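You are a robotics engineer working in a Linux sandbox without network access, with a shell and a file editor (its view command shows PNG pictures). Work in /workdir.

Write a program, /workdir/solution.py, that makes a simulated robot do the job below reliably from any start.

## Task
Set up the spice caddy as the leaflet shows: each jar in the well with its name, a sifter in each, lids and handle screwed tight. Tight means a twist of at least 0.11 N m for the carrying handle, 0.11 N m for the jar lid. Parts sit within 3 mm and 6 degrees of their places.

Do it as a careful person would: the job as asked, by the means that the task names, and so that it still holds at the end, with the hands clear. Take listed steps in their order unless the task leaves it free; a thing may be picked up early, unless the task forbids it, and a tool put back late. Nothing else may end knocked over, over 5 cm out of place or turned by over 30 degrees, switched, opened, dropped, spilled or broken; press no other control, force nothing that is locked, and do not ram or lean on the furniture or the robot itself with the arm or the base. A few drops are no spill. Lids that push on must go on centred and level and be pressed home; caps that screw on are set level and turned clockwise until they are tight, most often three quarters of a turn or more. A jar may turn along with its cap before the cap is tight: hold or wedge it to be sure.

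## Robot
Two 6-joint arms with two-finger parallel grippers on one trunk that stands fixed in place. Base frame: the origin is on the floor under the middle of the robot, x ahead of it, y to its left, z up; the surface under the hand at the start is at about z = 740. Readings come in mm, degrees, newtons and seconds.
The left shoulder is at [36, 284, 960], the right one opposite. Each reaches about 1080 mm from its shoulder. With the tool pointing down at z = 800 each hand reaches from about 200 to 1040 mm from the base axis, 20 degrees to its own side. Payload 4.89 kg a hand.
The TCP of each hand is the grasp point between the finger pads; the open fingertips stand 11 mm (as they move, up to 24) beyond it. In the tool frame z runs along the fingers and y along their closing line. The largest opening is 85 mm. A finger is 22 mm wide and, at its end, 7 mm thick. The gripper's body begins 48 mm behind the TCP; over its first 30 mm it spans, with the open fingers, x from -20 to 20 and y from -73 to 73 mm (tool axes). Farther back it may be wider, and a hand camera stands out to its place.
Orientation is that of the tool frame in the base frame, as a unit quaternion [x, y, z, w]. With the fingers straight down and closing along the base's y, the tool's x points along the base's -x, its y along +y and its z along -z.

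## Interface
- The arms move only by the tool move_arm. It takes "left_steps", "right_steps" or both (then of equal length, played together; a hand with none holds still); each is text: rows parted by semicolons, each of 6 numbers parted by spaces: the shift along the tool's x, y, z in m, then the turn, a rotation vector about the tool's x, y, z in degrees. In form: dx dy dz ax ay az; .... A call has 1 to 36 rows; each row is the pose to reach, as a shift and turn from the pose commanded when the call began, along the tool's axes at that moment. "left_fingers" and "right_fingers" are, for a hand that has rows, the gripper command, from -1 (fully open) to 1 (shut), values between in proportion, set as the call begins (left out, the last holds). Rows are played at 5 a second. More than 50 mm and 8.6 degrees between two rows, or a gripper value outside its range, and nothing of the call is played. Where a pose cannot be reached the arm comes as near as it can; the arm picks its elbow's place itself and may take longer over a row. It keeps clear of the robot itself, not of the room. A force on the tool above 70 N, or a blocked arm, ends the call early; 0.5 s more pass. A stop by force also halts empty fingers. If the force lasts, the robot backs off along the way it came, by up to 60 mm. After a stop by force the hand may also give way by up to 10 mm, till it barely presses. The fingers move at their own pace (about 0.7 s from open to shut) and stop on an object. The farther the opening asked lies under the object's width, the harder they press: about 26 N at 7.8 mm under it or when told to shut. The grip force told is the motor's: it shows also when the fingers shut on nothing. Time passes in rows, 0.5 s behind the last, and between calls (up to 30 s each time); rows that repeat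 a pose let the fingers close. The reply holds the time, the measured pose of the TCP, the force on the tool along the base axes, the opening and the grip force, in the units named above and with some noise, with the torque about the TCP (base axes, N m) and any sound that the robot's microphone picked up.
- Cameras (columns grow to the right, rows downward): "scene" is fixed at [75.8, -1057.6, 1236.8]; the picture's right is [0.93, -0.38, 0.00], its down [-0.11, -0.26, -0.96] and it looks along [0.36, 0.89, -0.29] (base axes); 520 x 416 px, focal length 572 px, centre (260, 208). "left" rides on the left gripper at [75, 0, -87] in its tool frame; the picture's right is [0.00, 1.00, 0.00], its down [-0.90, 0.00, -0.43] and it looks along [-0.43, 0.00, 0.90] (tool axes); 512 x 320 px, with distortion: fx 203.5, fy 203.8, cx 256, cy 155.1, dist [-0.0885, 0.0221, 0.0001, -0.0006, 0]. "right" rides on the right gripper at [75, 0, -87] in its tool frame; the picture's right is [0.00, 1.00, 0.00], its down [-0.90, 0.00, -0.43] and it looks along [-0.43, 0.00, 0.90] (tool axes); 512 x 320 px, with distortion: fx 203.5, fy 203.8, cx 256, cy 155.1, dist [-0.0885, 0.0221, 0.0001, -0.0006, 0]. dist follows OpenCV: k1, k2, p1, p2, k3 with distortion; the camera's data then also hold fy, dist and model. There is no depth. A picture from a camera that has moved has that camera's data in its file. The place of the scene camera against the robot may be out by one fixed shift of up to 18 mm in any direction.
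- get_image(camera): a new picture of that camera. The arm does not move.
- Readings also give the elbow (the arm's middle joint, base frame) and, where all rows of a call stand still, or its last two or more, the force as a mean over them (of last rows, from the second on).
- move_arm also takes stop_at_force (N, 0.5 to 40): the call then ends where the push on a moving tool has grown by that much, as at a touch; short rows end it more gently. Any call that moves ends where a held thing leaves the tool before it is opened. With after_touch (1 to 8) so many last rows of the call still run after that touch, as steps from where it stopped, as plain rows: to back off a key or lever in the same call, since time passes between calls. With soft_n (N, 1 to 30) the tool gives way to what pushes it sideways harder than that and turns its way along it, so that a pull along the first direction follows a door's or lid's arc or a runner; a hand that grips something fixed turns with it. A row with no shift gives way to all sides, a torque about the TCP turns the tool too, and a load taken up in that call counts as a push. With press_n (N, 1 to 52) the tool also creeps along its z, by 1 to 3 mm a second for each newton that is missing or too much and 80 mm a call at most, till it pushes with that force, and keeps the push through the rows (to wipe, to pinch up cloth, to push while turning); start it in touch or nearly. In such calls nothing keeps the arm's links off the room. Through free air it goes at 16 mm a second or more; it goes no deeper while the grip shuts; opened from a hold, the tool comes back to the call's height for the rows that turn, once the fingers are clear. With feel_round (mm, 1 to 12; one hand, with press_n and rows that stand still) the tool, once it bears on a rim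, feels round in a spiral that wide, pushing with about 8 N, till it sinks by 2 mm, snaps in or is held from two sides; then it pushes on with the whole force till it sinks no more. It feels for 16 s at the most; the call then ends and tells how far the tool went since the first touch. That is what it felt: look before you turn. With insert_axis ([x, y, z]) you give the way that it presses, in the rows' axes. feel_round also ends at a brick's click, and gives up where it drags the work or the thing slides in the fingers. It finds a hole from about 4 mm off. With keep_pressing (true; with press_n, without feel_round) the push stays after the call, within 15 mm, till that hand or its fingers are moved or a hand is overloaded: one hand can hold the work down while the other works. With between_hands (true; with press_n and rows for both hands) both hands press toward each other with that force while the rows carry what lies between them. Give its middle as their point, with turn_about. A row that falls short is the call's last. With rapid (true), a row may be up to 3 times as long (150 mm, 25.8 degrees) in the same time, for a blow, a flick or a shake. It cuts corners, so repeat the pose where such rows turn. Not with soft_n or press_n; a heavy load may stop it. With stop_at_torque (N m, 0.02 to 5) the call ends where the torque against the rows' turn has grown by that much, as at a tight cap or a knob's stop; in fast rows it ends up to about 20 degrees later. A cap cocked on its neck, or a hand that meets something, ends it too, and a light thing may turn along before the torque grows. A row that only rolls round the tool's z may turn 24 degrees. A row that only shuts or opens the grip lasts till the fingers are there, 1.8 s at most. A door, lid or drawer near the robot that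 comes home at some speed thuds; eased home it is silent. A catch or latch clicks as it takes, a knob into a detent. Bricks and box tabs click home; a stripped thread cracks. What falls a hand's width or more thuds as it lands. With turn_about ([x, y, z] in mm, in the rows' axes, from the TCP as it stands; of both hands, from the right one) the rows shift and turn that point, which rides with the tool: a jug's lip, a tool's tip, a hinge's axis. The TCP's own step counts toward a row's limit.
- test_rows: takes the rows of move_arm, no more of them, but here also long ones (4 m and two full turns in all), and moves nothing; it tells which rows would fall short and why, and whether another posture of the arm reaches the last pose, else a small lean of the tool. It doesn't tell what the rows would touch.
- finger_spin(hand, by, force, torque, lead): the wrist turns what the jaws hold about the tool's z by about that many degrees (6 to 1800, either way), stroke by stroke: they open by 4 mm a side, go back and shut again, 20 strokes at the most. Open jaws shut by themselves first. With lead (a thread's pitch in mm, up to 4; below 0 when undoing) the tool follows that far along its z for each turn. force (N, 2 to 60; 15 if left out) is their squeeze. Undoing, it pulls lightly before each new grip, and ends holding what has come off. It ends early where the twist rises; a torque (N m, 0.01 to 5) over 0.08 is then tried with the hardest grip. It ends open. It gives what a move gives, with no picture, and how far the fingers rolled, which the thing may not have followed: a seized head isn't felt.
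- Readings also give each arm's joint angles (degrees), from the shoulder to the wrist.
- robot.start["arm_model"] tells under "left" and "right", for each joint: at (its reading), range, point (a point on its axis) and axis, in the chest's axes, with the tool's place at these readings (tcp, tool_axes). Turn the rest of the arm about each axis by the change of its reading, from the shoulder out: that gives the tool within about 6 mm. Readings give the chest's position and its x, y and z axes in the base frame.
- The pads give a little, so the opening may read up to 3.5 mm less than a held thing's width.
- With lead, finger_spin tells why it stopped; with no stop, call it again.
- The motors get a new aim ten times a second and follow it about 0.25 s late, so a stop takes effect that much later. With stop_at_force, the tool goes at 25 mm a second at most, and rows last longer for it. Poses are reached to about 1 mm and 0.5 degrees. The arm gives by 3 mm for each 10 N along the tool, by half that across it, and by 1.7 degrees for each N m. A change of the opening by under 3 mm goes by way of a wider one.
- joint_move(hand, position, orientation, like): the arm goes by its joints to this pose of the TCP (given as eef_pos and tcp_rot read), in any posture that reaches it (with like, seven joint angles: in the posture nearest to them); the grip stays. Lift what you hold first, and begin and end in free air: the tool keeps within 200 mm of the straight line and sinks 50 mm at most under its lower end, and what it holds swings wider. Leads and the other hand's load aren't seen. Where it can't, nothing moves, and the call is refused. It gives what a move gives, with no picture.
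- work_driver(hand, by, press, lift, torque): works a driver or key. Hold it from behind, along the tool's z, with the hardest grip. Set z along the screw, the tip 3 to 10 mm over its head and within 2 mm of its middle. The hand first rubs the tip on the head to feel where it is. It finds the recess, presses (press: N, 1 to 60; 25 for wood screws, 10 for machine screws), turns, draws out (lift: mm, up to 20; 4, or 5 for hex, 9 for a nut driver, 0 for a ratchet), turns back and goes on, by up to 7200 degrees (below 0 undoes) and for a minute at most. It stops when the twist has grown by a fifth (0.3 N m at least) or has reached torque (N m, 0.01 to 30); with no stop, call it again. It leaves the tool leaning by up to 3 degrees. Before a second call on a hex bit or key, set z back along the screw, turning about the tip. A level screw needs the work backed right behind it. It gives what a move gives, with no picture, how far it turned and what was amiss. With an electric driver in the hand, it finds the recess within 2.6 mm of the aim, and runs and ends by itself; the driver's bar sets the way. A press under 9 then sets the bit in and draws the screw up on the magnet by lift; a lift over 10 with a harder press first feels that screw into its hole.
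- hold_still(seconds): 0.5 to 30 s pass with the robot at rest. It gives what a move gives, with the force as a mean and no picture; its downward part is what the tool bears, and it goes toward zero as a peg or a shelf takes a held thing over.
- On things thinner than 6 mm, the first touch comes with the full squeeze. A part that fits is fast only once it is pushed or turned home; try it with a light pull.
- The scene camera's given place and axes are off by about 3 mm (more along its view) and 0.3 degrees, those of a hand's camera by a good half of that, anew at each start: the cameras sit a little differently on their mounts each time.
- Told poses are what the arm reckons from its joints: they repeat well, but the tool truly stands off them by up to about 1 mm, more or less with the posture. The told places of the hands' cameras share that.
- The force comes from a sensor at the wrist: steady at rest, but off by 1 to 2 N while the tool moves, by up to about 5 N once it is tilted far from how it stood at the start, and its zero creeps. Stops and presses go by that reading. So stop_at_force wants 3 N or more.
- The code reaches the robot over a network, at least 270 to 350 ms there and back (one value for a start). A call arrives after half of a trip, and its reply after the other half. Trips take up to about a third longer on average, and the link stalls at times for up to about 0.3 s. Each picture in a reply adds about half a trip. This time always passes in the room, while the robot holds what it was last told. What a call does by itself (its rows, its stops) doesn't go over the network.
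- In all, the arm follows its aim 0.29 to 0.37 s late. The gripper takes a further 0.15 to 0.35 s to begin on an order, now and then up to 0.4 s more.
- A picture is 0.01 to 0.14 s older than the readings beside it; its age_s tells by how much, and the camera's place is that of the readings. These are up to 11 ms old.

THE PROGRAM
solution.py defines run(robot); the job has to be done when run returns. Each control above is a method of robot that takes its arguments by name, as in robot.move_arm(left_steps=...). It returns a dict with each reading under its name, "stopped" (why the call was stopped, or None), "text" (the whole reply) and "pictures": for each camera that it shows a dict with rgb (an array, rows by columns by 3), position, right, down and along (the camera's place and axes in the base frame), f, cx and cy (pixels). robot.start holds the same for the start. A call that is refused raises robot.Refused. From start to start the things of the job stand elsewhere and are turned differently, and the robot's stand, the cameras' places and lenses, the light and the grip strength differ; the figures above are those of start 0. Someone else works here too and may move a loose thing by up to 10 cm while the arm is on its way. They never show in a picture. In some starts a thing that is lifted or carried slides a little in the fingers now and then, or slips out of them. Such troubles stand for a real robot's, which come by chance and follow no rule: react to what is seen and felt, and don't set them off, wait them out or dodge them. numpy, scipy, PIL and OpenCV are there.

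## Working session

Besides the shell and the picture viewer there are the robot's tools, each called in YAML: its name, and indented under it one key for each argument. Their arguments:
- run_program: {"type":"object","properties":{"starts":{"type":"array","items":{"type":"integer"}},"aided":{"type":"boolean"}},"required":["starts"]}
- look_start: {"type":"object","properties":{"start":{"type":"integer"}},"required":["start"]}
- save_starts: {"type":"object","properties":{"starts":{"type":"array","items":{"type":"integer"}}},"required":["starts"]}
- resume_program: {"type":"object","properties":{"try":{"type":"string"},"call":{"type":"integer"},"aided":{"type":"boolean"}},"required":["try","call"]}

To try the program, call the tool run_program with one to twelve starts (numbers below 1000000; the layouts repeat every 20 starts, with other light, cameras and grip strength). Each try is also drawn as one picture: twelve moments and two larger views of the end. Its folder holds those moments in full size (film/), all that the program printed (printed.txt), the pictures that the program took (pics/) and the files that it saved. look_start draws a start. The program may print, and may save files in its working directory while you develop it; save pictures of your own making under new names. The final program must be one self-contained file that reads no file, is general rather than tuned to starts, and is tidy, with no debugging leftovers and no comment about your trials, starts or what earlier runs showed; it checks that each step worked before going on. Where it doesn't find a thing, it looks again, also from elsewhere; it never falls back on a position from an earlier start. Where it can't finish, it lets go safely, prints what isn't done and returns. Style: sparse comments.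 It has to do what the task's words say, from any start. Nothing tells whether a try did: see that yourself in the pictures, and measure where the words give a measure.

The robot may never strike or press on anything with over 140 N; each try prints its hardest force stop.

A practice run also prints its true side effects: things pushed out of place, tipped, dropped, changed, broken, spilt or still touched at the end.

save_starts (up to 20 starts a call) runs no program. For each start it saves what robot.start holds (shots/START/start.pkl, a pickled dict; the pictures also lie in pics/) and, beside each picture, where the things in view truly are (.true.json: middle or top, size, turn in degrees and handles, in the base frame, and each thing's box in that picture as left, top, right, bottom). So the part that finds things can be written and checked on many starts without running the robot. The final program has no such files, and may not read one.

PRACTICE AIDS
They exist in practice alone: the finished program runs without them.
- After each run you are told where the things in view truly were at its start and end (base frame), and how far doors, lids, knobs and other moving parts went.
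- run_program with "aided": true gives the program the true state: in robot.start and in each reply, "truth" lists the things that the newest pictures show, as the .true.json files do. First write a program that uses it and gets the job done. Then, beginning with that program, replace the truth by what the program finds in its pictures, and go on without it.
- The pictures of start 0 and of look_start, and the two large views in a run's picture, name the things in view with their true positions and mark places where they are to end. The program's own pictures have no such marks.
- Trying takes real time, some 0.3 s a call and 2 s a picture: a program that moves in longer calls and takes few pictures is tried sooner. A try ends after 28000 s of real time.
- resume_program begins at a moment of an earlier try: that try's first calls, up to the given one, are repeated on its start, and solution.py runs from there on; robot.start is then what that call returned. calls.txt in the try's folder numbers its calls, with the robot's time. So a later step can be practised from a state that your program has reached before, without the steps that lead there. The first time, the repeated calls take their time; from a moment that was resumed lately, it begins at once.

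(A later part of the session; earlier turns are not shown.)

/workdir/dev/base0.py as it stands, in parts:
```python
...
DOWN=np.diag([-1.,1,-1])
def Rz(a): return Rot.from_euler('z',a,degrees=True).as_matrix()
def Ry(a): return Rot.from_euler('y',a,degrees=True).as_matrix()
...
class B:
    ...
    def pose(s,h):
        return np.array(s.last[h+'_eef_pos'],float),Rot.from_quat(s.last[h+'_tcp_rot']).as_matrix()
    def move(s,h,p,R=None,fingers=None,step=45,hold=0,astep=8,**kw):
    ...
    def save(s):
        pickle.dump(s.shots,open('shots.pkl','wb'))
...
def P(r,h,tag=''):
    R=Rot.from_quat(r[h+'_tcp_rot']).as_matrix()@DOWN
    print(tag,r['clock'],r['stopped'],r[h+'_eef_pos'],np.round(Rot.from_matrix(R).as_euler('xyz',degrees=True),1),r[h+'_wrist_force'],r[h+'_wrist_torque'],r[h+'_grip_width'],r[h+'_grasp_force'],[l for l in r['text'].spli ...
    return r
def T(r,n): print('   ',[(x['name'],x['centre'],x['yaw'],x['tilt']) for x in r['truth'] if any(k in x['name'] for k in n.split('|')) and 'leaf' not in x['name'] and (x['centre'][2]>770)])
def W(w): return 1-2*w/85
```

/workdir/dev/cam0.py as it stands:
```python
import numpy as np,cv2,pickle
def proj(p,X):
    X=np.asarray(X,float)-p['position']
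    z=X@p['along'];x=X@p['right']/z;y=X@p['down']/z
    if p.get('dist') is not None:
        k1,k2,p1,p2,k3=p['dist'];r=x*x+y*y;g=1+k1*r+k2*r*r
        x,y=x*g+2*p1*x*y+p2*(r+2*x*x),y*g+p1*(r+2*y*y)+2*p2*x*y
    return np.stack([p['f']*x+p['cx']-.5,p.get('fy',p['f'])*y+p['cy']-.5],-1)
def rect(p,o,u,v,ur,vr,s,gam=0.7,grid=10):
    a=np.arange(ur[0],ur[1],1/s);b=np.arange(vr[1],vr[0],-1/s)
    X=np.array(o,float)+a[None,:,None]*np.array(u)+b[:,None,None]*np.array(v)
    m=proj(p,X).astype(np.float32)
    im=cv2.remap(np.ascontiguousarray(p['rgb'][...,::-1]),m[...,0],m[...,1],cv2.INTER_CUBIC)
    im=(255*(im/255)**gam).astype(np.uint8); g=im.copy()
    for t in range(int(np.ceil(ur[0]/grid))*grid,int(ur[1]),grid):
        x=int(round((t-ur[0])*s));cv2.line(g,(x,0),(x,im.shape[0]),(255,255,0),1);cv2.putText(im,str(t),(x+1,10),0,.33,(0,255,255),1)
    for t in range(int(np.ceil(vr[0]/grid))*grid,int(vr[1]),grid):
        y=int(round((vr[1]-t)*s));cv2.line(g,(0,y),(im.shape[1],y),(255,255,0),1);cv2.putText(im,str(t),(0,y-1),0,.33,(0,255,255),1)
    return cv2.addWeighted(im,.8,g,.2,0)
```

resume_program:
  try: "008_start0"
  call: 68
  aided: true

```text
start 0: the program ran to its end; ended at 168 s after 18 calls; force stops 0; side effects: none; picture: runs/009_start0/film.png
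truly, at the start (base frame, mm): spice caddy middle [575.0, 75.0, 775.0], turned -90.0 degrees; paprika jar middle [703.0, -18.0, 802.0], turned -177.0 degrees; sifter insert middle [534.0, 460.0, 747.0], turned -118.0 degrees; chives jar middle [630.0, -195.0, 802.0], turned 62.0 degrees; sifter insert middle [625.0, 463.0, 747.0], turned 75.0 degrees; garlic jar middle [740.0, 50.0, 802.0], turned 24.0 degrees; sifter insert middle [468.0, 325.0, 747.0], turned 82.0 degrees; pepper jar middle [661.0, 265.0, 802.0], turned 59.0 degrees; sifter insert middle [714.0, 398.0, 759.0], turned -11.0 degrees; carrying handle middle [717.0, -117.0, 827.0], turned -3.0 degrees; jar lid middle [477.0, 3.0, 758.0], turned -168.0 degrees; jar lid middle [723.0, -210.0, 764.0], turned -110.0 degrees; jar lid middle [653.0, -300.0, 759.0], turned 31.0 degrees; jar lid middle [486.0, -67.0, 761.0], turned -16.0 degrees; short walnut board middle [635.0, 75.0, 752.0], turned -90.0 degrees; spice caddy leaflet middle [907.0, 126.0, 873.0], turned -88.0 degrees
truly, at the end (base frame, mm): spice caddy middle [575.0, 75.0, 775.0], turned -90.0 degrees; paprika jar middle [703.0, -18.0, 802.0], turned -177.0 degrees; sifter insert middle [534.0, 460.0, 747.0], turned -118.0 degrees; chives jar middle [630.0, -195.0, 802.0], turned 62.0 degrees; sifter insert middle [625.0, 463.0, 747.0], turned 75.0 degrees; garlic jar middle [740.0, 50.0, 802.0], turned 24.0 degrees; sifter insert middle [468.0, 325.0, 747.0], turned 82.0 degrees; pepper jar middle [575.0, -51.0, 812.0], turned 88.0 degrees; sifter insert middle [575.0, -51.0, 863.0], turned -12.0 degrees; carrying handle middle [717.0, -117.0, 827.0], turned -3.0 degrees; jar lid middle [477.0, 3.0, 758.0], turned -168.0 degrees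; jar lid middle [575.0, -51.0, 861.0], turned -131.0 degrees; jar lid middle [653.0, -300.0, 759.0], turned 30.0 degrees; jar lid middle [486.0, -67.0, 761.0], turned -16.0 degrees; short walnut board middle [635.0, 75.0, 752.0], turned -90.0 degrees; spice caddy leaflet middle [907.0, 126.0, 873.0], turned -88.0 degrees
[575.0, -52.0, 862.0], -30.0, 0)]
 139.8 None [574.0, -51.4, 880.0] [  0.2   0.1 -50.2] [0.4, 0.6, -0.1] [0.02, 0.06, 0.05] 44.4 25.6 []
    [('spice caddy', [575.0, 75.0, 775.0], -90.0, 0), ('pepper jar', [575.0, -52.0, 812.0], 90.0, 1), ('jar lid', [575.0, -52.0, 862.0], -40.0, 1)]
 141.4 None [574.1, -51.3, 879.9] [  0.1   0.2 -60. ] [0.3, 0.4, -0.4] [0.03, 0.03, 0.03] 44.4 25.9 []
    [('spice caddy', [575.0, 75.0, 775.0], -90.0, 0), ('pepper jar', [575.0, -52.0, 812.0], 90.0, 1), ('jar lid', [575.0, -52.0, 862.0], -50.0, 1)]
 143.3 None [574.4, -51.6, 879.9] [  0.3  -0.1 -70.2] [0.5, 2.5, -0.7] [0.17, 0.07, 0.05] 44.4 25.9 []
    [('spice caddy', [575.0, 75.0, 775.0], -90.0, 0), ('pepper jar', [576.0, -52.0, 812.0], 90.0, 1), ('jar lid', [575.0, -53.0, 862.0], -60.0, 1)]
 145.0 None [574.5, -51.6, 879.9] [  0.3  -0.  -80. ] [0.4, 0.4, -0.4] [0.0, 0.05, 0.03] 44.4 25.1 []
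    [('spice caddy', [575.0, 75.0, 775.0], -90.0, 0), ('pepper jar', [576.0, -52.0, 812.0], 90.0, 1), ('jar lid', [575.0, -53.0, 862.0], -70.0, 1)]
 146.6 None [574.5, -51.4, 879.8] [  0.2   0.  -90.4] [0.2, 0.2, -0.6] [0.05, 0.02, 0.03] 44.4 25.3 []
    [('spice caddy', [575.0, 75.0, 775.0], -90.0, 0), ('pepper jar', [575.0, -52.0, 812.0], 90.0, 1), ('jar lid', [575.0, -53.0, 862.0], -81.0, 1)]
 148.5 None [574.5, -51.3, 879.7] [   0.2    0.  -100. ] [0.7, -0.1, -0.4] [0.06, 0.11, 0.04] 44.4 25.0 []
    [('spice caddy', [575.0, 75.0, 775.0], -90.0, 0), ('pepper jar', [575.0, -52.0, 812.0], 90.0, 1), ('jar lid', [575.0, -53.0, 862.0], -90.0, 1)]
 150.1 None [574.2, -51.4, 880.1] [   0.1    0.1 -110.1] [-0.1, 0.6, -0.5] [0.15, 0.01, 0.03] 44.4 25.9 []
    [('spice caddy', [575.0, 75.0, 775.0], -90.0, 0), ('pepper jar', [575.0, -52.0, 813.0], 90.0, 1), ('jar lid', [574.0, -53.0, 862.0], -100.0, 1)]
 151.8 None [574.2, -51.3, 879.5] [   0.1   -0.1 -120.1] [0.4, 1.0, -0.6] [0.15, 0.01, 0.02] 44.4 26.0 []
    [('spice caddy', [575.0, 75.0, 775.0], -90.0, 0), ('pepper jar', [575.0, -52.0, 812.0], 90.0, 1), ('jar lid', [574.0, -53.0, 862.0], -110.0, 1)]
 153.9 None [574.0, -51.2, 880.8] [   0.1   -0.1 -120.1] [0.9, -0.1, -0.1] [0.04, 0.13, 0.01] 56.4 0.2 []
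66.41286563873291 153.9
spin 167.9 None [574.0, -51.1, 880.6] [  0.    0.2 -85.4] [0.1, -0.2, -0.2] [0.05, 0.03, 0.01] 66.0 0.0 ['fingers rolled: 20.0', 'strokes: 1']
    [('spice caddy', [575.0, 75.0, 775.0], -90.0, 0), ('pepper jar', [575.0, -51.0, 812.0], 88.0, 0), ('jar lid', [575.0, -51.0, 861.0], -131.0, 0)]
87.50935626029968 167.9
```

```bash
cd /workdir; sed 's/the commanded pose now lies.*got//; s/the force on the tool changed by as much as was asked/F/' runs/009_start0/printed.txt | head -18; ps aux | head -20
```

```text
 123.4 None [574.5, -52.0, 880.5] [  -0.1   -0.1 -149.9] [0.6, -0.1, 0.3] [0.03, 0.11, 0.02] 56.4 0.1 []
 128.2 None [574.2, -51.8, 880.4] [ 0.   0.  -0.3] [0.3, 0.1, -0.2] [0.01, 0.07, 0.02] 56.4 0.0 []
    [('spice caddy', [575.0, 75.0, 775.0], -90.0, 0), ('pepper jar', [576.0, -52.0, 812.0], 90.0, 0), ('jar lid', [576.0, -52.0, 862.0], 10.0, 0)]
 131.0 None [574.2, -51.8, 880.4] [ 0.   0.  -0.3] [0.0, -0.1, 0.2] [0.04, 0.01, 0.03] 44.4 25.9 []
 132.7 None [574.2, -51.6, 880.3] [  0.    0.  -10.2] [0.1, 0.0, 0.0] [0.08, 0.01, 0.03] 44.4 25.5 []
    [('spice caddy', [575.0, 75.0, 775.0], -90.0, 0), ('pepper jar', [576.0, -52.0, 812.0], 90.0, 0), ('jar lid', [576.0, -52.0, 862.0], 0.0, 0)]
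 134.5 None [574.3, -51.5, 880.3] [  0.    0.  -20.1] [0.5, 0.3, 0.1] [0.03, 0.08, 0.02] 44.4 25.3 []
    [('spice caddy', [575.0, 75.0, 775.0], -90.0, 0), ('pepper jar', [576.0, -52.0, 812.0], 90.0, 0), ('jar lid', [576.0, -52.0, 862.0], -10.0, 0)]
 136.1 None [574.2, -51.3, 880.0] [  0.1   0.  -29.9] [0.4, 0.6, 0.0] [-0.01, 0.06, 0.03] 44.4 25.6 []
    [('spice caddy', [575.0, 75.0, 775.0], -90.0, 0), ('pepper jar', [576.0, -52.0, 812.0], 90.0, 0), ('jar lid', [576.0, -52.0, 862.0], -20.0, 0)]
 138.0 None [574.3, -51.1, 880.0] [  0.1   0.  -40.2] [0.3, 0.2, 0.0] [0.03, 0.03, 0.03] 44.4 25.5 []
    [('spice caddy', [575.0, 75.0, 775.0], -90.0, 0), ('pepper jar', [576.0, -52.0, 812.0], 90.0, 0), ('jar lid', [575.0, -52.0, 862.0], -30.0, 0)]
 139.8 None [574.0, -51.4, 880.0] [  0.2   0.1 -50.2] [0.4, 0.6, -0.1] [0.02, 0.06, 0.05] 44.4 25.6 []
    [('spice caddy', [575.0, 75.0, 775.0], -90.0, 0), ('pepper jar', [575.0, -52.0, 812.0], 90.0, 1), ('jar lid', [575.0, -52.0, 862.0], -40.0, 1)]
 141.4 None [574.1, -51.3, 879.9] [  0.1   0.2 -60. ] [0.3, 0.4, -0.4] [0.03, 0.03, 0.03] 44.4 25.9 []
    [('spice caddy', [575.0, 75.0, 775.0], -90.0, 0), ('pepper jar', [575.0, -52.0, 812.0], 90.0, 1), ('jar lid', [575.0, -52.0, 862.0], -50.0, 1)]
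 143.3 None [574.4, -51.6, 879.9] [  0.3  -0.1 -70.2] [0.5, 2.5, -0.7] [0.17, 0.07, 0.05] 44.4 25.9 []
    [('spice caddy', [575.0, 75.0, 775.0], -90.0, 0), ('pepper jar', [576.0, -52.0, 812.0], 90.0, 1), ('jar lid', [575.0, -53.0, 862.0], -60.0, 1)]
USER       PID %CPU %MEM    VSZ   RSS TTY      STAT START   TIME COMMAND
root         1  0.3  0.3  67556 14784 ?        S<Ll 11:07   0:08 /process_api --firecracker-init --addr 0.0.0.0:2024 --max-ws-buffer-size 32768 --block-local-connections --log-vsock-port 5002 --control-vsock-port 5001 --listen-vsock-port 2024 --tcp-readiness-only --auth-required
root         2  0.0  0.0      0     0 ?        S    11:07   0:00 [kthreadd]
root         3  0.0  0.0      0     0 ?        S    11:07   0:00 [pool_workqueue_release]
root         4  0.0  0.0      0     0 ?        I<   11:07   0:00 [kworker/R-rcu_gp]
root         5  0.0  0.0      0     0 ?        I<   11:07   0:00 [kworker/R-sync_wq]
root         6  0.0  0.0      0     0 ?        I<   11:07   0:00 [kworker/R-kvfree_rcu_reclaim]
root         7  0.0  0.0      0     0 ?        I<   11:07   0:00 [kworker/R-slub_flushwq]
root         8  0.0  0.0      0     0 ?        I<   11:07   0:00 [kworker/R-netns]
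root        10  0.0  0.0      0     0 ?        I<   11:07   0:00 [kworker/0:0H-kblockd]
root        13  0.0  0.0      0     0 ?        I<   11:07   0:00 [kworker/R-mm_percpu_wq]
root        14  0.0  0.0      0     0 ?        S    11:07   0:00 [ksoftirqd/0]
root        15  0.0  0.0      0     0 ?        I    11:07   0:00 [rcu_preempt]
root        16  0.0  0.0      0     0 ?        S    11:07   0:00 [rcu_exp_par_gp_kthread_worker/0]
root        17  0.0  0.0      0     0 ?        S    11:07   0:00 [rcu_exp_gp_kthread_worker]
root        18  0.0  0.0      0     0 ?        S    11:07   0:00 [migration/0]
root        19  0.0  0.0      0     0 ?        I<   11:07   0:00 [kworker/R-vmap_drain]
root        20  0.0  0.0      0     0 ?        I<   11:07   0:00 [kworker/R-vmap_drain_helpers]
root        21  0.0  0.0      0     0 ?        S    11:07   0:00 [cpuhp/0]
root        22  0.0  0.0      0     0 ?        S    11:07   0:00 [cpuhp/1]
```

```bash
cd /workdir; cat dev/base0.py > solution.py; cat >> solution.py <<'E'
def run(robot):
    t0=time.time()
    b=B(robot);h='right'
    p=np.array([576.3,-51.1,882.5])
    P(b.move(h,p,fingers=W(56)),h)
    P(b.move(h,p,Rz(150)@DOWN,astep=23),h);T(b.last,'lid|pepper|caddy')
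    P(b.move(h,p,fingers=W(35)),h)
    P(b.move(h,p,Rz(-100)@DOWN,astep=10,stop_at_torque=0.09),h);T(b.last,'lid|pepper|caddy')
    R=b.cmd[h][1]; p=b.cmd[h][0]
    print(time.time()-t0,b.last['clock'])
    for i in range(14):
        P(b.move(h,p,Rz(-3*(i+1))@R,astep=3),h);T(b.last,'lid|pepper|caddy')
    P(b.move(h,p,fingers=W(56)),h);T(b.last,'lid|pepper|caddy')
    print(time.time()-t0,b.last['clock'])
E
```

```text
(no output)
```

resume_program:
  try: "008_start0"
  call: 68
  aided: true

```text
start 0: the program ran to its end; ended at 150 s after 19 calls; force stops 0; side effects: none; picture: runs/010_start0/film.png
truly, at the start (base frame, mm): spice caddy middle [575.0, 75.0, 775.0], turned -90.0 degrees; paprika jar middle [703.0, -18.0, 802.0], turned -177.0 degrees; sifter insert middle [534.0, 460.0, 747.0], turned -118.0 degrees; chives jar middle [630.0, -195.0, 802.0], turned 62.0 degrees; sifter insert middle [625.0, 463.0, 747.0], turned 75.0 degrees; garlic jar middle [740.0, 50.0, 802.0], turned 24.0 degrees; sifter insert middle [468.0, 325.0, 747.0], turned 82.0 degrees; pepper jar middle [661.0, 265.0, 802.0], turned 59.0 degrees; sifter insert middle [714.0, 398.0, 759.0], turned -11.0 degrees; carrying handle middle [717.0, -117.0, 827.0], turned -3.0 degrees; jar lid middle [477.0, 3.0, 758.0], turned -168.0 degrees; jar lid middle [723.0, -210.0, 764.0], turned -110.0 degrees; jar lid middle [653.0, -300.0, 759.0], turned 31.0 degrees; jar lid middle [486.0, -67.0, 761.0], turned -16.0 degrees; short walnut board middle [635.0, 75.0, 752.0], turned -90.0 degrees; spice caddy leaflet middle [907.0, 126.0, 873.0], turned -88.0 degrees
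truly, at the end (base frame, mm): spice caddy middle [575.0, 75.0, 775.0], turned -90.0 degrees; paprika jar middle [703.0, -18.0, 802.0], turned -177.0 degrees; sifter insert middle [534.0, 460.0, 747.0], turned -118.0 degrees; chives jar middle [630.0, -195.0, 802.0], turned 62.0 degrees; sifter insert middle [625.0, 463.0, 747.0], turned 75.0 degrees; garlic jar middle [740.0, 50.0, 802.0], turned 24.0 degrees; sifter insert middle [468.0, 325.0, 747.0], turned 82.0 degrees; pepper jar middle [576.0, -51.0, 812.0], turned 90.0 degrees; carrying handle middle [717.0, -117.0, 827.0], turned -3.0 degrees; jar lid middle [477.0, 2.0, 758.0], turned -168.0 degrees; jar lid middle [576.0, -51.0, 863.0], turned 77.0 degrees; jar lid middle [653.0, -300.0, 759.0], turned 30.0 degrees; jar lid middle [486.0, -67.0, 761.0], turned -16.0 degrees; short walnut board middle [635.0, 75.0, 752.0], turned -90.0 degrees; spice caddy leaflet middle [907.0, 126.0, 873.0], turned -88.0 degrees
2.6, 881.8] [  0.4   0.4 -60. ] [0.2, 2.3, 2.6] [0.09, -0.06, 0.03] 44.4 21.1 []
    [('spice caddy', [575.0, 75.0, 775.0], -90.0, 0), ('pepper jar', [576.0, -52.0, 812.0], 90.0, 1), ('jar lid', [576.0, -53.0, 863.0], 101.0, 1)]
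 139.2 None [575.4, -52.4, 881.7] [  0.5   0.2 -63.2] [0.4, 2.5, 2.6] [0.07, -0.06, 0.04] 44.4 21.0 []
    [('spice caddy', [575.0, 75.0, 775.0], -90.0, 0), ('pepper jar', [576.0, -52.0, 812.0], 90.0, 1), ('jar lid', [576.0, -53.0, 863.0], 98.0, 1)]
 140.4 None [576.0, -52.3, 881.8] [  0.2   0.1 -66.1] [-0.3, 1.1, 3.1] [-0.01, -0.02, 0.03] 44.4 20.9 []
    [('spice caddy', [575.0, 75.0, 775.0], -90.0, 0), ('pepper jar', [576.0, -52.0, 812.0], 90.0, 1), ('jar lid', [577.0, -53.0, 863.0], 95.0, 1)]
 141.9 None [575.8, -52.2, 881.7] [  0.3   0.2 -69. ] [0.1, 0.7, 3.2] [0.05, 0.0, 0.03] 44.4 21.5 []
    [('spice caddy', [575.0, 75.0, 775.0], -90.0, 0), ('pepper jar', [576.0, -52.0, 812.0], 90.0, 1), ('jar lid', [576.0, -53.0, 863.0], 92.0, 1)]
 143.1 None [576.0, -52.4, 881.7] [  0.2   0.3 -72. ] [1.0, 0.5, 3.4] [-0.04, -0.05, 0.04] 44.4 20.8 []
    [('spice caddy', [575.0, 75.0, 775.0], -90.0, 0), ('pepper jar', [576.0, -52.0, 812.0], 90.0, 1), ('jar lid', [577.0, -53.0, 863.0], 89.0, 1)]
 144.6 None [575.7, -52.3, 881.6] [  0.3   0.2 -75. ] [0.0, 1.1, 3.2] [0.0, -0.02, 0.03] 44.4 20.9 []
    [('spice caddy', [575.0, 75.0, 775.0], -90.0, 0), ('pepper jar', [576.0, -52.0, 812.0], 90.0, 1), ('jar lid', [576.0, -53.0, 863.0], 86.0, 1)]
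 145.8 None [576.0, -52.5, 881.7] [  0.2   0.3 -78.1] [0.7, 0.2, 2.9] [0.01, -0.07, 0.04] 44.4 20.8 []
    [('spice caddy', [575.0, 75.0, 775.0], -90.0, 0), ('pepper jar', [576.0, -52.0, 812.0], 90.0, 1), ('jar lid', [576.0, -53.0, 863.0], 83.0, 1)]
 147.0 None [575.8, -52.5, 881.6] [  0.2   0.3 -80.9] [-0.4, 0.9, 3.1] [0.04, -0.04, 0.03] 44.0 21.0 []
    [('spice caddy', [575.0, 75.0, 775.0], -90.0, 0), ('pepper jar', [576.0, -52.0, 812.0], 90.0, 1), ('jar lid', [576.0, -53.0, 863.0], 81.0, 1)]
 148.4 None [575.6, -52.5, 881.6] [  0.3   0.3 -84.2] [0.2, 0.4, 0.2] [0.08, 0.0, 0.03] 44.0 20.8 []
    [('spice caddy', [575.0, 75.0, 775.0], -90.0, 0), ('pepper jar', [576.0, -52.0, 812.0], 90.0, 1), ('jar lid', [576.0, -53.0, 863.0], 77.0, 1)]
 150.1 None [575.7, -52.5, 880.6] [  0.3   0.3 -84.3] [0.3, -0.5, 0.0] [0.09, 0.07, 0.01] 56.4 0.0 []
    [('spice caddy', [575.0, 75.0, 775.0], -90.0, 0), ('pepper jar', [576.0, -51.0, 812.0], 90.0, 0), ('jar lid', [576.0, -51.0, 863.0], 77.0, 0)]
91.1594750881195 150.1
```

```bash
cd /workdir; cat runs/010_start0/printed.txt | head -18
```

```text
 123.4 None [575.9, -51.3, 880.8] [  -0.1   -0.1 -149.9] [0.5, -0.1, 0.3] [0.03, 0.08, 0.03] 56.0 0.1 []
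 124.6 None [575.5, -52.4, 880.8] [  -0.1   -0.1 -151.9] [0.6, 0.1, 0.1] [0.0, 0.11, 0.02] 56.0 0.0 ['right hand out of reach, approached as far as the arm can: row 1 (row 1: joint 6 at its end (1 is at the shoulder); short by 1.0 mm and 18.0 degrees)']
    [('spice caddy', [575.0, 75.0, 775.0], -90.0, 0), ('pepper jar', [576.0, -52.0, 812.0], 90.0, 0), ('jar lid', [576.0, -52.0, 862.0], 10.0, 0)]
 126.3 None [576.4, -52.5, 880.9] [  -0.3   -0.1 -151.9] [0.3, 0.8, 0.6] [0.01, 0.09, 0.01] 44.4 21.4 []
 129.7 None [576.2, -52.1, 881.7] [  0.5   0.2 -42.1] [1.5, 2.5, 2.3] [0.23, -0.02, 0.0] 44.4 21.2 []
    [('spice caddy', [575.0, 75.0, 775.0], -90.0, 0), ('pepper jar', [576.0, -52.0, 812.0], 90.0, 1), ('jar lid', [577.0, -53.0, 864.0], 119.0, 1)]
20.86064386367798 129.7
 131.1 None [576.0, -52.3, 881.7] [  0.5   0.2 -44.8] [1.1, 3.1, 2.0] [0.25, -0.07, 0.03] 44.4 21.1 []
    [('spice caddy', [575.0, 75.0, 775.0], -90.0, 0), ('pepper jar', [576.0, -52.0, 812.0], 90.0, 1), ('jar lid', [577.0, -53.0, 863.0], 117.0, 1)]
 132.6 None [575.8, -52.3, 881.6] [  0.6   0.1 -47.6] [1.2, 2.7, 2.0] [0.29, -0.05, 0.03] 44.4 21.3 []
    [('spice caddy', [575.0, 75.0, 775.0], -90.0, 0), ('pepper jar', [576.0, -52.0, 812.0], 90.0, 1), ('jar lid', [577.0, -53.0, 863.0], 114.0, 1)]
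 133.8 None [576.0, -52.5, 881.7] [  0.5   0.3 -50.9] [1.1, 1.8, 3.0] [0.12, -0.15, 0.02] 44.4 21.2 []
    [('spice caddy', [575.0, 75.0, 775.0], -90.0, 0), ('pepper jar', [576.0, -52.0, 812.0], 90.0, 1), ('jar lid', [577.0, -53.0, 863.0], 111.0, 1)]
 135.2 None [575.7, -52.6, 881.6] [  0.6   0.2 -54.1] [0.2, 1.9, 2.2] [0.2, -0.08, 0.02] 44.4 20.7 []
    [('spice caddy', [575.0, 75.0, 775.0], -90.0, 0), ('pepper jar', [576.0, -52.0, 812.0], 90.0, 1), ('jar lid', [576.0, -53.0, 863.0], 107.0, 1)]
 136.6 None [575.8, -52.4, 881.6] [  0.4   0.2 -56.9] [1.5, 1.8, 2.9] [0.13, -0.1, 0.03] 44.4 21.4 []
    [('spice caddy', [575.0, 75.0, 775.0], -90.0, 0), ('pepper jar', [576.0, -52.0, 812.0], 90.0, 1), ('jar lid', [577.0, -53.0, 863.0], 104.0, 1)]
 137.8 None [575.7, -52.6, 881.8] [  0.4   0.4 -60. ] [0.2, 2.3, 2.6] [0.09, -0.06, 0.03] 44.4 21.1 []
```

```bash
cd /workdir; cat >> dev/base0.py <<'E'
def roll(b,h,a,step,dz=0,**kw):
    n=int(np.ceil(abs(a)/step))
    kw[h+'_steps']=';'.join('0 0 %.5f 0 0 %.3f'%(dz*i/n/1000,a*i/n) for i in range(1,n+1))
    b.last=b.r.move_arm(**kw)
    return b.last
def grip(b,h,w):
    b.last=b.r.move_arm(**{h+'_steps':'0 0 0 0 0 0',h+'_fingers':W(w)})
    return b.last
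E
cat dev/base0.py > solution.py; cat >> solution.py <<'E'
def run(robot):
    t0=time.time()
    b=B(robot);h='right'
    P(grip(b,h,54),h)
    P(roll(b,h,-300,23),h);T(b.last,'lid|pepper|caddy')
    print(b.last['text'])
    P(grip(b,h,30),h)
    P(roll(b,h,280,10,2.3,stop_at_torque=0.09),h);T(b.last,'lid|pepper|caddy')
    print(time.time()-t0,b.last['clock'])
    for i in range(10):
        P(roll(b,h,3,3),h);T(b.last,'lid|pepper|caddy')
    P(grip(b,h,54),h);T(b.last,'lid|pepper|caddy')
    print(time.time()-t0,b.last['clock'])
E
```

```text
(no output)
```

resume_program:
  try: "008_start0"
  call: 68
  aided: true

```text
start 0: the program ran to its end; ended at 147 s after 15 calls; force stops 0; side effects: none; picture: runs/011_start0/film.png
truly, at the start (base frame, mm): spice caddy middle [575.0, 75.0, 775.0], turned -90.0 degrees; paprika jar middle [703.0, -18.0, 802.0], turned -177.0 degrees; sifter insert middle [534.0, 460.0, 747.0], turned -118.0 degrees; chives jar middle [630.0, -195.0, 802.0], turned 62.0 degrees; sifter insert middle [625.0, 463.0, 747.0], turned 75.0 degrees; garlic jar middle [740.0, 50.0, 802.0], turned 24.0 degrees; sifter insert middle [468.0, 325.0, 747.0], turned 82.0 degrees; pepper jar middle [661.0, 265.0, 802.0], turned 59.0 degrees; sifter insert middle [714.0, 398.0, 759.0], turned -11.0 degrees; carrying handle middle [717.0, -117.0, 827.0], turned -3.0 degrees; jar lid middle [477.0, 3.0, 758.0], turned -168.0 degrees; jar lid middle [723.0, -210.0, 764.0], turned -110.0 degrees; jar lid middle [653.0, -300.0, 759.0], turned 31.0 degrees; jar lid middle [486.0, -67.0, 761.0], turned -16.0 degrees; short walnut board middle [635.0, 75.0, 752.0], turned -90.0 degrees; spice caddy leaflet middle [907.0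, 126.0, 873.0], turned -88.0 degrees
truly, at the end (base frame, mm): spice caddy middle [595.0, 74.0, 775.0], turned -100.0 degrees; paprika jar middle [703.0, -18.0, 802.0], turned -177.0 degrees; sifter insert middle [534.0, 460.0, 747.0], turned -118.0 degrees; chives jar middle [630.0, -195.0, 802.0], turned 62.0 degrees; sifter insert middle [625.0, 463.0, 747.0], turned 75.0 degrees; garlic jar middle [740.0, 50.0, 802.0], turned 24.0 degrees; sifter insert middle [468.0, 325.0, 747.0], turned 82.0 degrees; pepper jar middle [573.0, -50.0, 812.0], turned 78.0 degrees; carrying handle middle [717.0, -117.0, 827.0], turned -3.0 degrees; jar lid middle [477.0, 3.0, 758.0], turned -168.0 degrees; jar lid middle [573.0, -50.0, 861.0], turned -170.0 degrees; jar lid middle [653.0, -300.0, 759.0], turned 30.0 degrees; jar lid middle [486.0, -67.0, 761.0], turned -16.0 degrees; short walnut board middle [635.0, 75.0, 752.0], turned -90.0 degrees; spice caddy leaflet middle [907.0, 126.0, 873.0], turned -88.0 degrees
.4] [-0.4, 0.2, -0.1] [0.07, 0.0, 0.29] 44.4 25.6 []
    [('spice caddy', [577.0, 75.0, 775.0], -91.0, 0), ('pepper jar', [575.0, -51.0, 812.0], 87.0, 0), ('jar lid', [575.0, -51.0, 861.0], -156.0, 0)]
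 136.9 None [574.8, -50.8, 878.7] [ -0.1   0.2 -18.2] [-0.2, 0.0, 0.0] [0.01, 0.07, 0.51] 44.4 25.7 []
    [('spice caddy', [578.0, 75.0, 775.0], -91.0, 0), ('pepper jar', [575.0, -51.0, 812.0], 86.0, 0), ('jar lid', [575.0, -51.0, 861.0], -159.0, 0)]
 138.1 None [574.6, -50.5, 878.7] [ -0.2   0.1 -21.3] [-0.4, 0.8, -0.1] [0.0, 0.06, 0.33] 44.4 25.4 []
    [('spice caddy', [582.0, 75.0, 775.0], -93.0, 0), ('pepper jar', [575.0, -51.0, 812.0], 84.0, 0), ('jar lid', [575.0, -51.0, 861.0], -162.0, 0)]
 139.3 None [574.0, -50.3, 878.9] [ -0.2   0.2 -24.1] [-0.5, -0.3, 0.0] [0.04, 0.06, 0.47] 44.4 25.7 []
    [('spice caddy', [584.0, 75.0, 775.0], -95.0, 0), ('pepper jar', [574.0, -51.0, 812.0], 83.0, 0), ('jar lid', [574.0, -51.0, 861.0], -163.0, 0)]
 140.5 None [574.8, -50.4, 878.9] [ -0.1   0.2 -27.3] [0.5, 2.4, -0.2] [0.06, -0.08, 0.33] 44.4 26.3 []
    [('spice caddy', [591.0, 75.0, 775.0], -97.0, 0), ('pepper jar', [575.0, -51.0, 812.0], 80.0, 0), ('jar lid', [575.0, -51.0, 861.0], -166.0, 0)]
 141.8 None [574.4, -50.5, 878.9] [ -0.1   0.3 -30.2] [-0.5, 0.2, 0.5] [0.0, 0.11, 0.45] 44.4 25.8 []
    [('spice caddy', [594.0, 74.0, 775.0], -99.0, 0), ('pepper jar', [575.0, -51.0, 812.0], 79.0, 0), ('jar lid', [575.0, -51.0, 861.0], -168.0, 0)]
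 143.0 None [574.4, -50.5, 878.9] [ -0.2   0.3 -33.2] [-0.4, -0.3, 0.6] [-0.04, 0.1, 0.5] 44.0 25.6 []
    [('spice caddy', [595.0, 74.0, 775.0], -99.0, 0), ('pepper jar', [574.0, -50.0, 812.0], 78.0, 0), ('jar lid', [574.0, -51.0, 861.0], -169.0, 0)]
 144.3 None [574.3, -50.5, 878.9] [ -0.2   0.3 -36.3] [0.1, -0.4, -0.2] [-0.01, 0.09, 0.47] 44.0 26.2 []
    [('spice caddy', [595.0, 74.0, 775.0], -100.0, 0), ('pepper jar', [574.0, -50.0, 812.0], 78.0, 0), ('jar lid', [574.0, -50.0, 861.0], -170.0, 0)]
 145.5 None [574.7, -50.8, 878.9] [ -0.2   0.2 -39. ] [0.5, -1.3, 0.1] [0.02, 0.07, 0.49] 44.0 25.5 []
    [('spice caddy', [595.0, 74.0, 775.0], -100.0, 0), ('pepper jar', [574.0, -50.0, 812.0], 78.0, 0), ('jar lid', [574.0, -50.0, 861.0], -170.0, 0)]
 147.1 None [574.6, -50.8, 878.9] [ -0.2   0.2 -40.2] [0.4, 0.2, -0.4] [-0.01, 0.07, 0.02] 54.0 0.0 []
    [('spice caddy', [595.0, 74.0, 775.0], -100.0, 0), ('pepper jar', [573.0, -50.0, 812.0], 78.0, 0), ('jar lid', [573.0, -50.0, 861.0], -170.0, 0)]
74.84030389785767 147.1
```

```bash
cd /workdir; cat runs/011_start0/printed.txt | head -28 | grep -v left_
```

```text
 123.4 None [576.1, -51.2, 881.7] [  -0.1   -0.1 -149.9] [0.6, 0.0, 0.2] [0.01, 0.09, 0.02] 54.4 0.1 []
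 127.2 None [575.4, -51.5, 880.0] [ -0.1  -0.  149.9] [0.6, 0.0, -0.1] [0.01, 0.11, 0.0] 54.4 0.0 []
    [('spice caddy', [575.0, 75.0, 775.0], -90.0, 0), ('pepper jar', [576.0, -52.0, 812.0], 90.0, 0), ('jar lid', [576.0, -52.0, 862.0], 10.0, 0)]
clock: 127.2
right_eef_pos: [575.4, -51.5, 880.0]
right_tcp_rot: [0.966, -0.26, 0.0, -0.001]
right_wrist_force: [0.6, 0.0, -0.1]
right_wrist_torque: [0.01, 0.11, 0.0]
right_grip_width: 54.4
right_grasp_force: 0.0
right_joint angles: [23.4, 27.0, 0.0, 96.6, 123.7, 90.0, -126.6]
right_elbow: [234.0, -337.0, 1338.9]
right joints allow a turn about the tool's z of: [300.0, -40.0]
chest position: [0.2, -0.1, 960.0]
chest axes: [[1.0, 0.0, 0.0], [0.0, 1.0, 0.0], [0.0, 0.0, 1.0]]
 128.8 None [575.3, -51.5, 880.2] [ -0.1  -0.  149.9] [0.6, -0.3, 0.0] [0.05, 0.12, 0.01] 44.4 25.9 []
 133.2 stopped in row 18 (right hand): the torque grew by the amount asked; the commanded pose is now the measured one [575.0, -51.0, 878.8] [ -0.    0.2 -10.9] [0.1, 0.5, -0.2] [-0.01, 0.01, -0.31] 44.4 25.7 []
    [('spice caddy', [577.0, 75.0, 775.0], -91.0, 0), ('pepper jar', [575.0, -51.0, 812.0], 92.0, 0), ('jar lid', [575.0, -51.0, 861.0], -151.0, 0)]
29.838371515274048 133.2
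 134.4 None [574.9, -50.9, 878.7] [ -0.1   0.1 -12.9] [0.5, -0.1, -0.3] [-0.01, 0.05, 0.03] 44.4 25.5 []
```

```bash
cd /workdir; cat > /tmp/a.py <<'E'
import sys;sys.path.insert(0,'/workdir/dev')
from cam0 import *
ims=[]
for s in (0,4,9,12,16,18):
    d=pickle.load(open(f'shots/{s}/start.pkl','rb'))
    ims.append(rect(d['pictures']['left'],[0,0,740],[0,-1,0],[1,0,0],(-1000,400),(150,1400),.45,.6,100))
cv2.imwrite('/tmp/a.png',np.vstack([np.hstack(ims[:3]),np.hstack(ims[3:])]))
E
python3 /tmp/a.py
```

```text
(no output)
```

View /tmp/a.png

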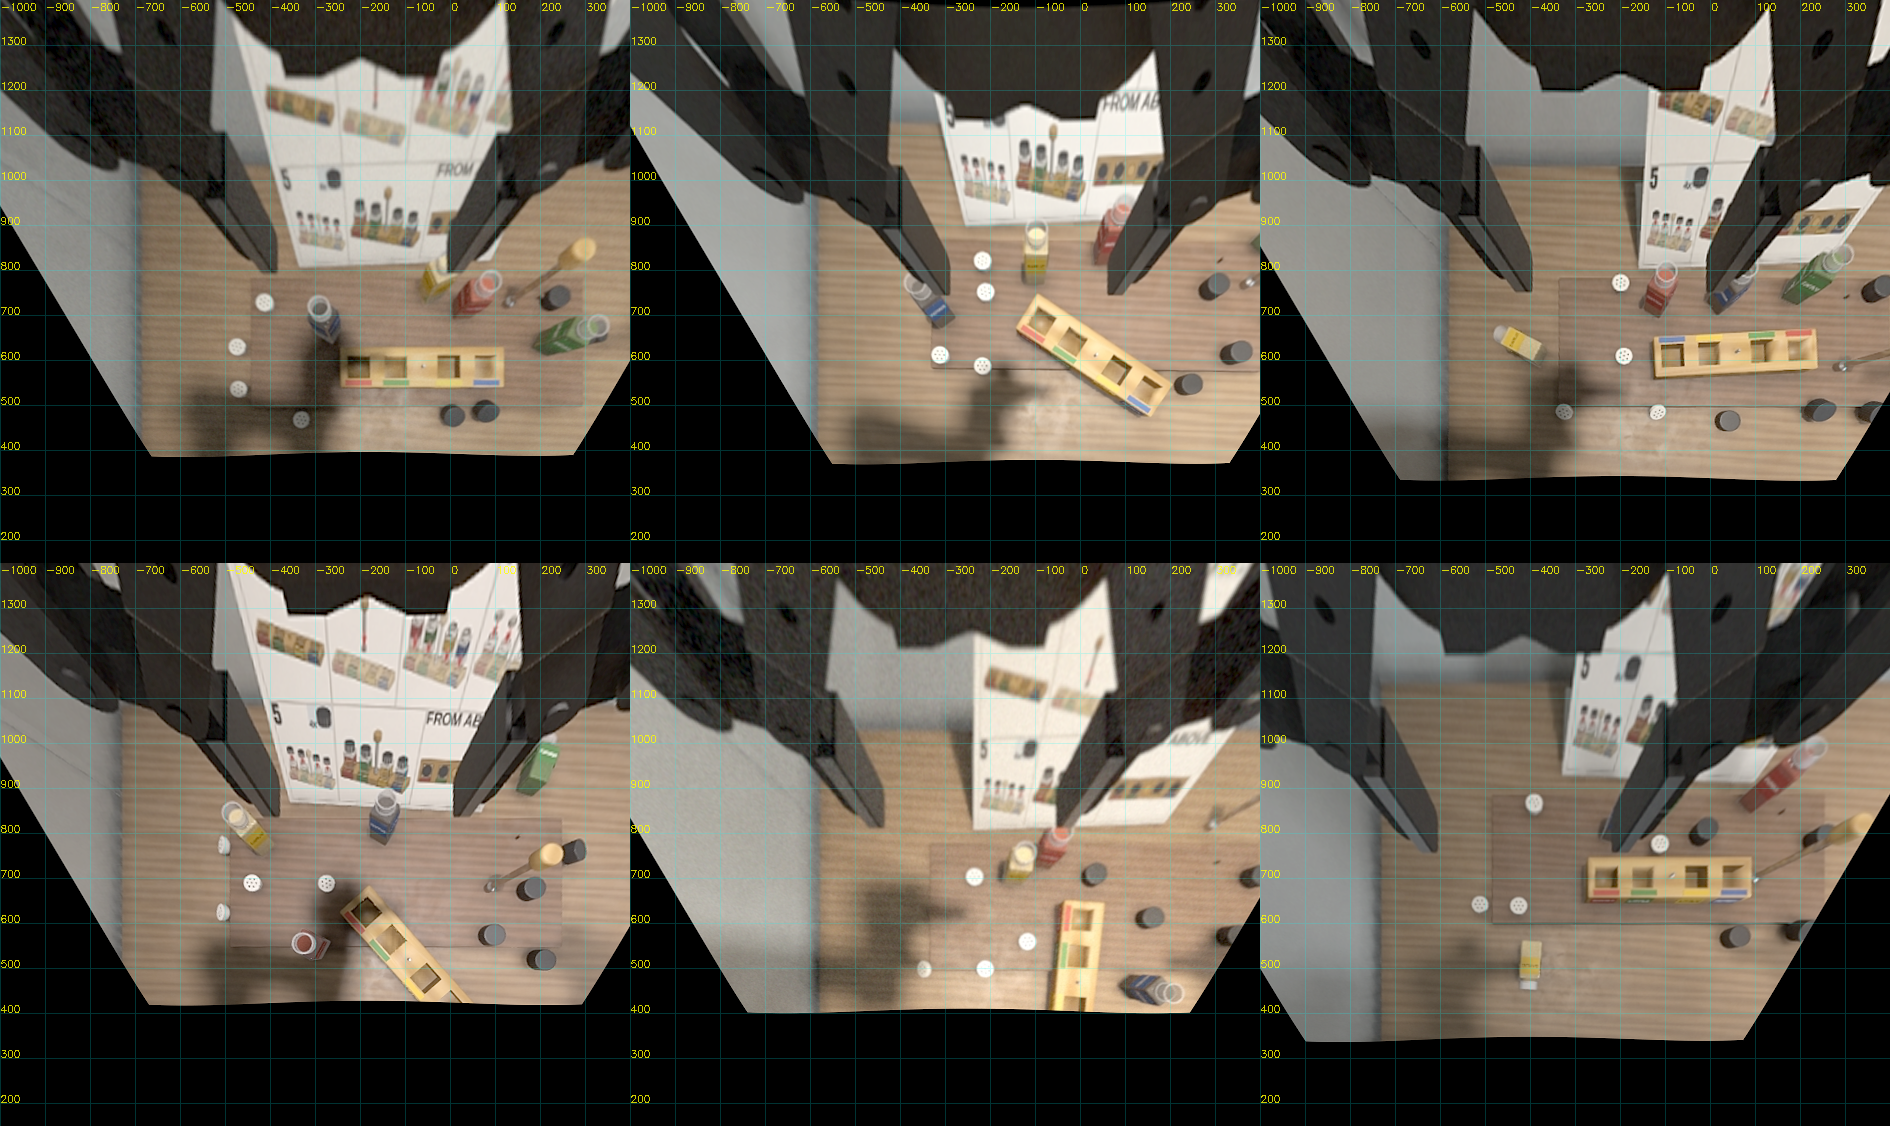

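```bash
cd /workdir; cat dev/base0.py > solution.py; cat >> solution.py <<'E'
def both(b,goals):
    kw={};D={}
    for h,(p,R) in goals.items():
        p0,R0=b.cmd[h]
        D[h]=(R0.T@(np.array(p,float)-p0),Rot.from_matrix(R0.T@R).as_rotvec(degrees=True))
    n=int(max(max(np.ceil(np.linalg.norm(d)/48),np.ceil(np.linalg.norm(w)/8)) for d,w in D.values()))
    for h,(d,w) in D.items():
        kw[h+'_steps']=';'.join(' '.join('%.5f'%v for v in np.r_[d*i/n/1000,w*i/n]) for i in range(1,n+1))
        b.cmd[h]=(np.array(goals[h][0],float),goals[h][1])
    b.last=b.r.move_arm(**kw)
def pic(b,h,tag):
    r=b.r.get_image(camera=h)
    p=dict(r['pictures'][h]);p.update(hand=h,tag=tag,tcp=b.pose(h),width=b.last[h+'_grip_width'],truth=r.get('truth'))
    b.shots.append(p)
def run(robot):
    t0=time.time()
    b=B(robot)
    things={(x['name'],tuple(x['centre'])):x for x in robot.start['truth']}
    rng=np.random.default_rng(int(robot.start['left_eef_pos'][0]*10))
    R=Ry(10)@DOWN
    for x,yl,yr in ((500,310,-130),(790,310,-130),(790,100,-340),(500,100,-340)):
        both(b,{'left':([x,yl,1070],R),'right':([x,yr,1070],R)})
        pic(b,'left','survey');pic(b,'right','survey')
    print(time.time()-t0,b.last['clock'])
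    park={'left':([430,330,1100],DOWN),'right':([430,-400,1100],DOWN)}
    both(b,park)
    board=[x for x in things.values() if 'board' in x['name']][0]['centre']
    items=[x for x in things.values() if 'board' not in x['name'] and 'leaf' not in x['name']]
    for h in ('left','right'):
        todo=[x for x in items if (x['centre'][1]>board[1])==(h=='left')]
        todo.sort(key=lambda x:x['centre'][1]*(1 if h=='left' else -1))
        for x in todo:
            if x['tilt']<2 and x['name'] in('jar lid','sifter insert') and rng.random()<.6: continue
            c=np.array(x['centre'])
            R=Rz(rng.uniform(-35,35))@DOWN
            p=np.array([c[0],c[1],945.])+R@[-15,0,0]
            if 'handle' in x['name'] and x['tilt']<5:p[2]=970
            p[0]=min(p[0],board[0]+170)
            b.move(h,p,R)
            pic(b,h,x['name'])
        b.move(h,*park[h])
    print(time.time()-t0,b.last['clock'])
    b.save()
E
```

```text
(no output)
```

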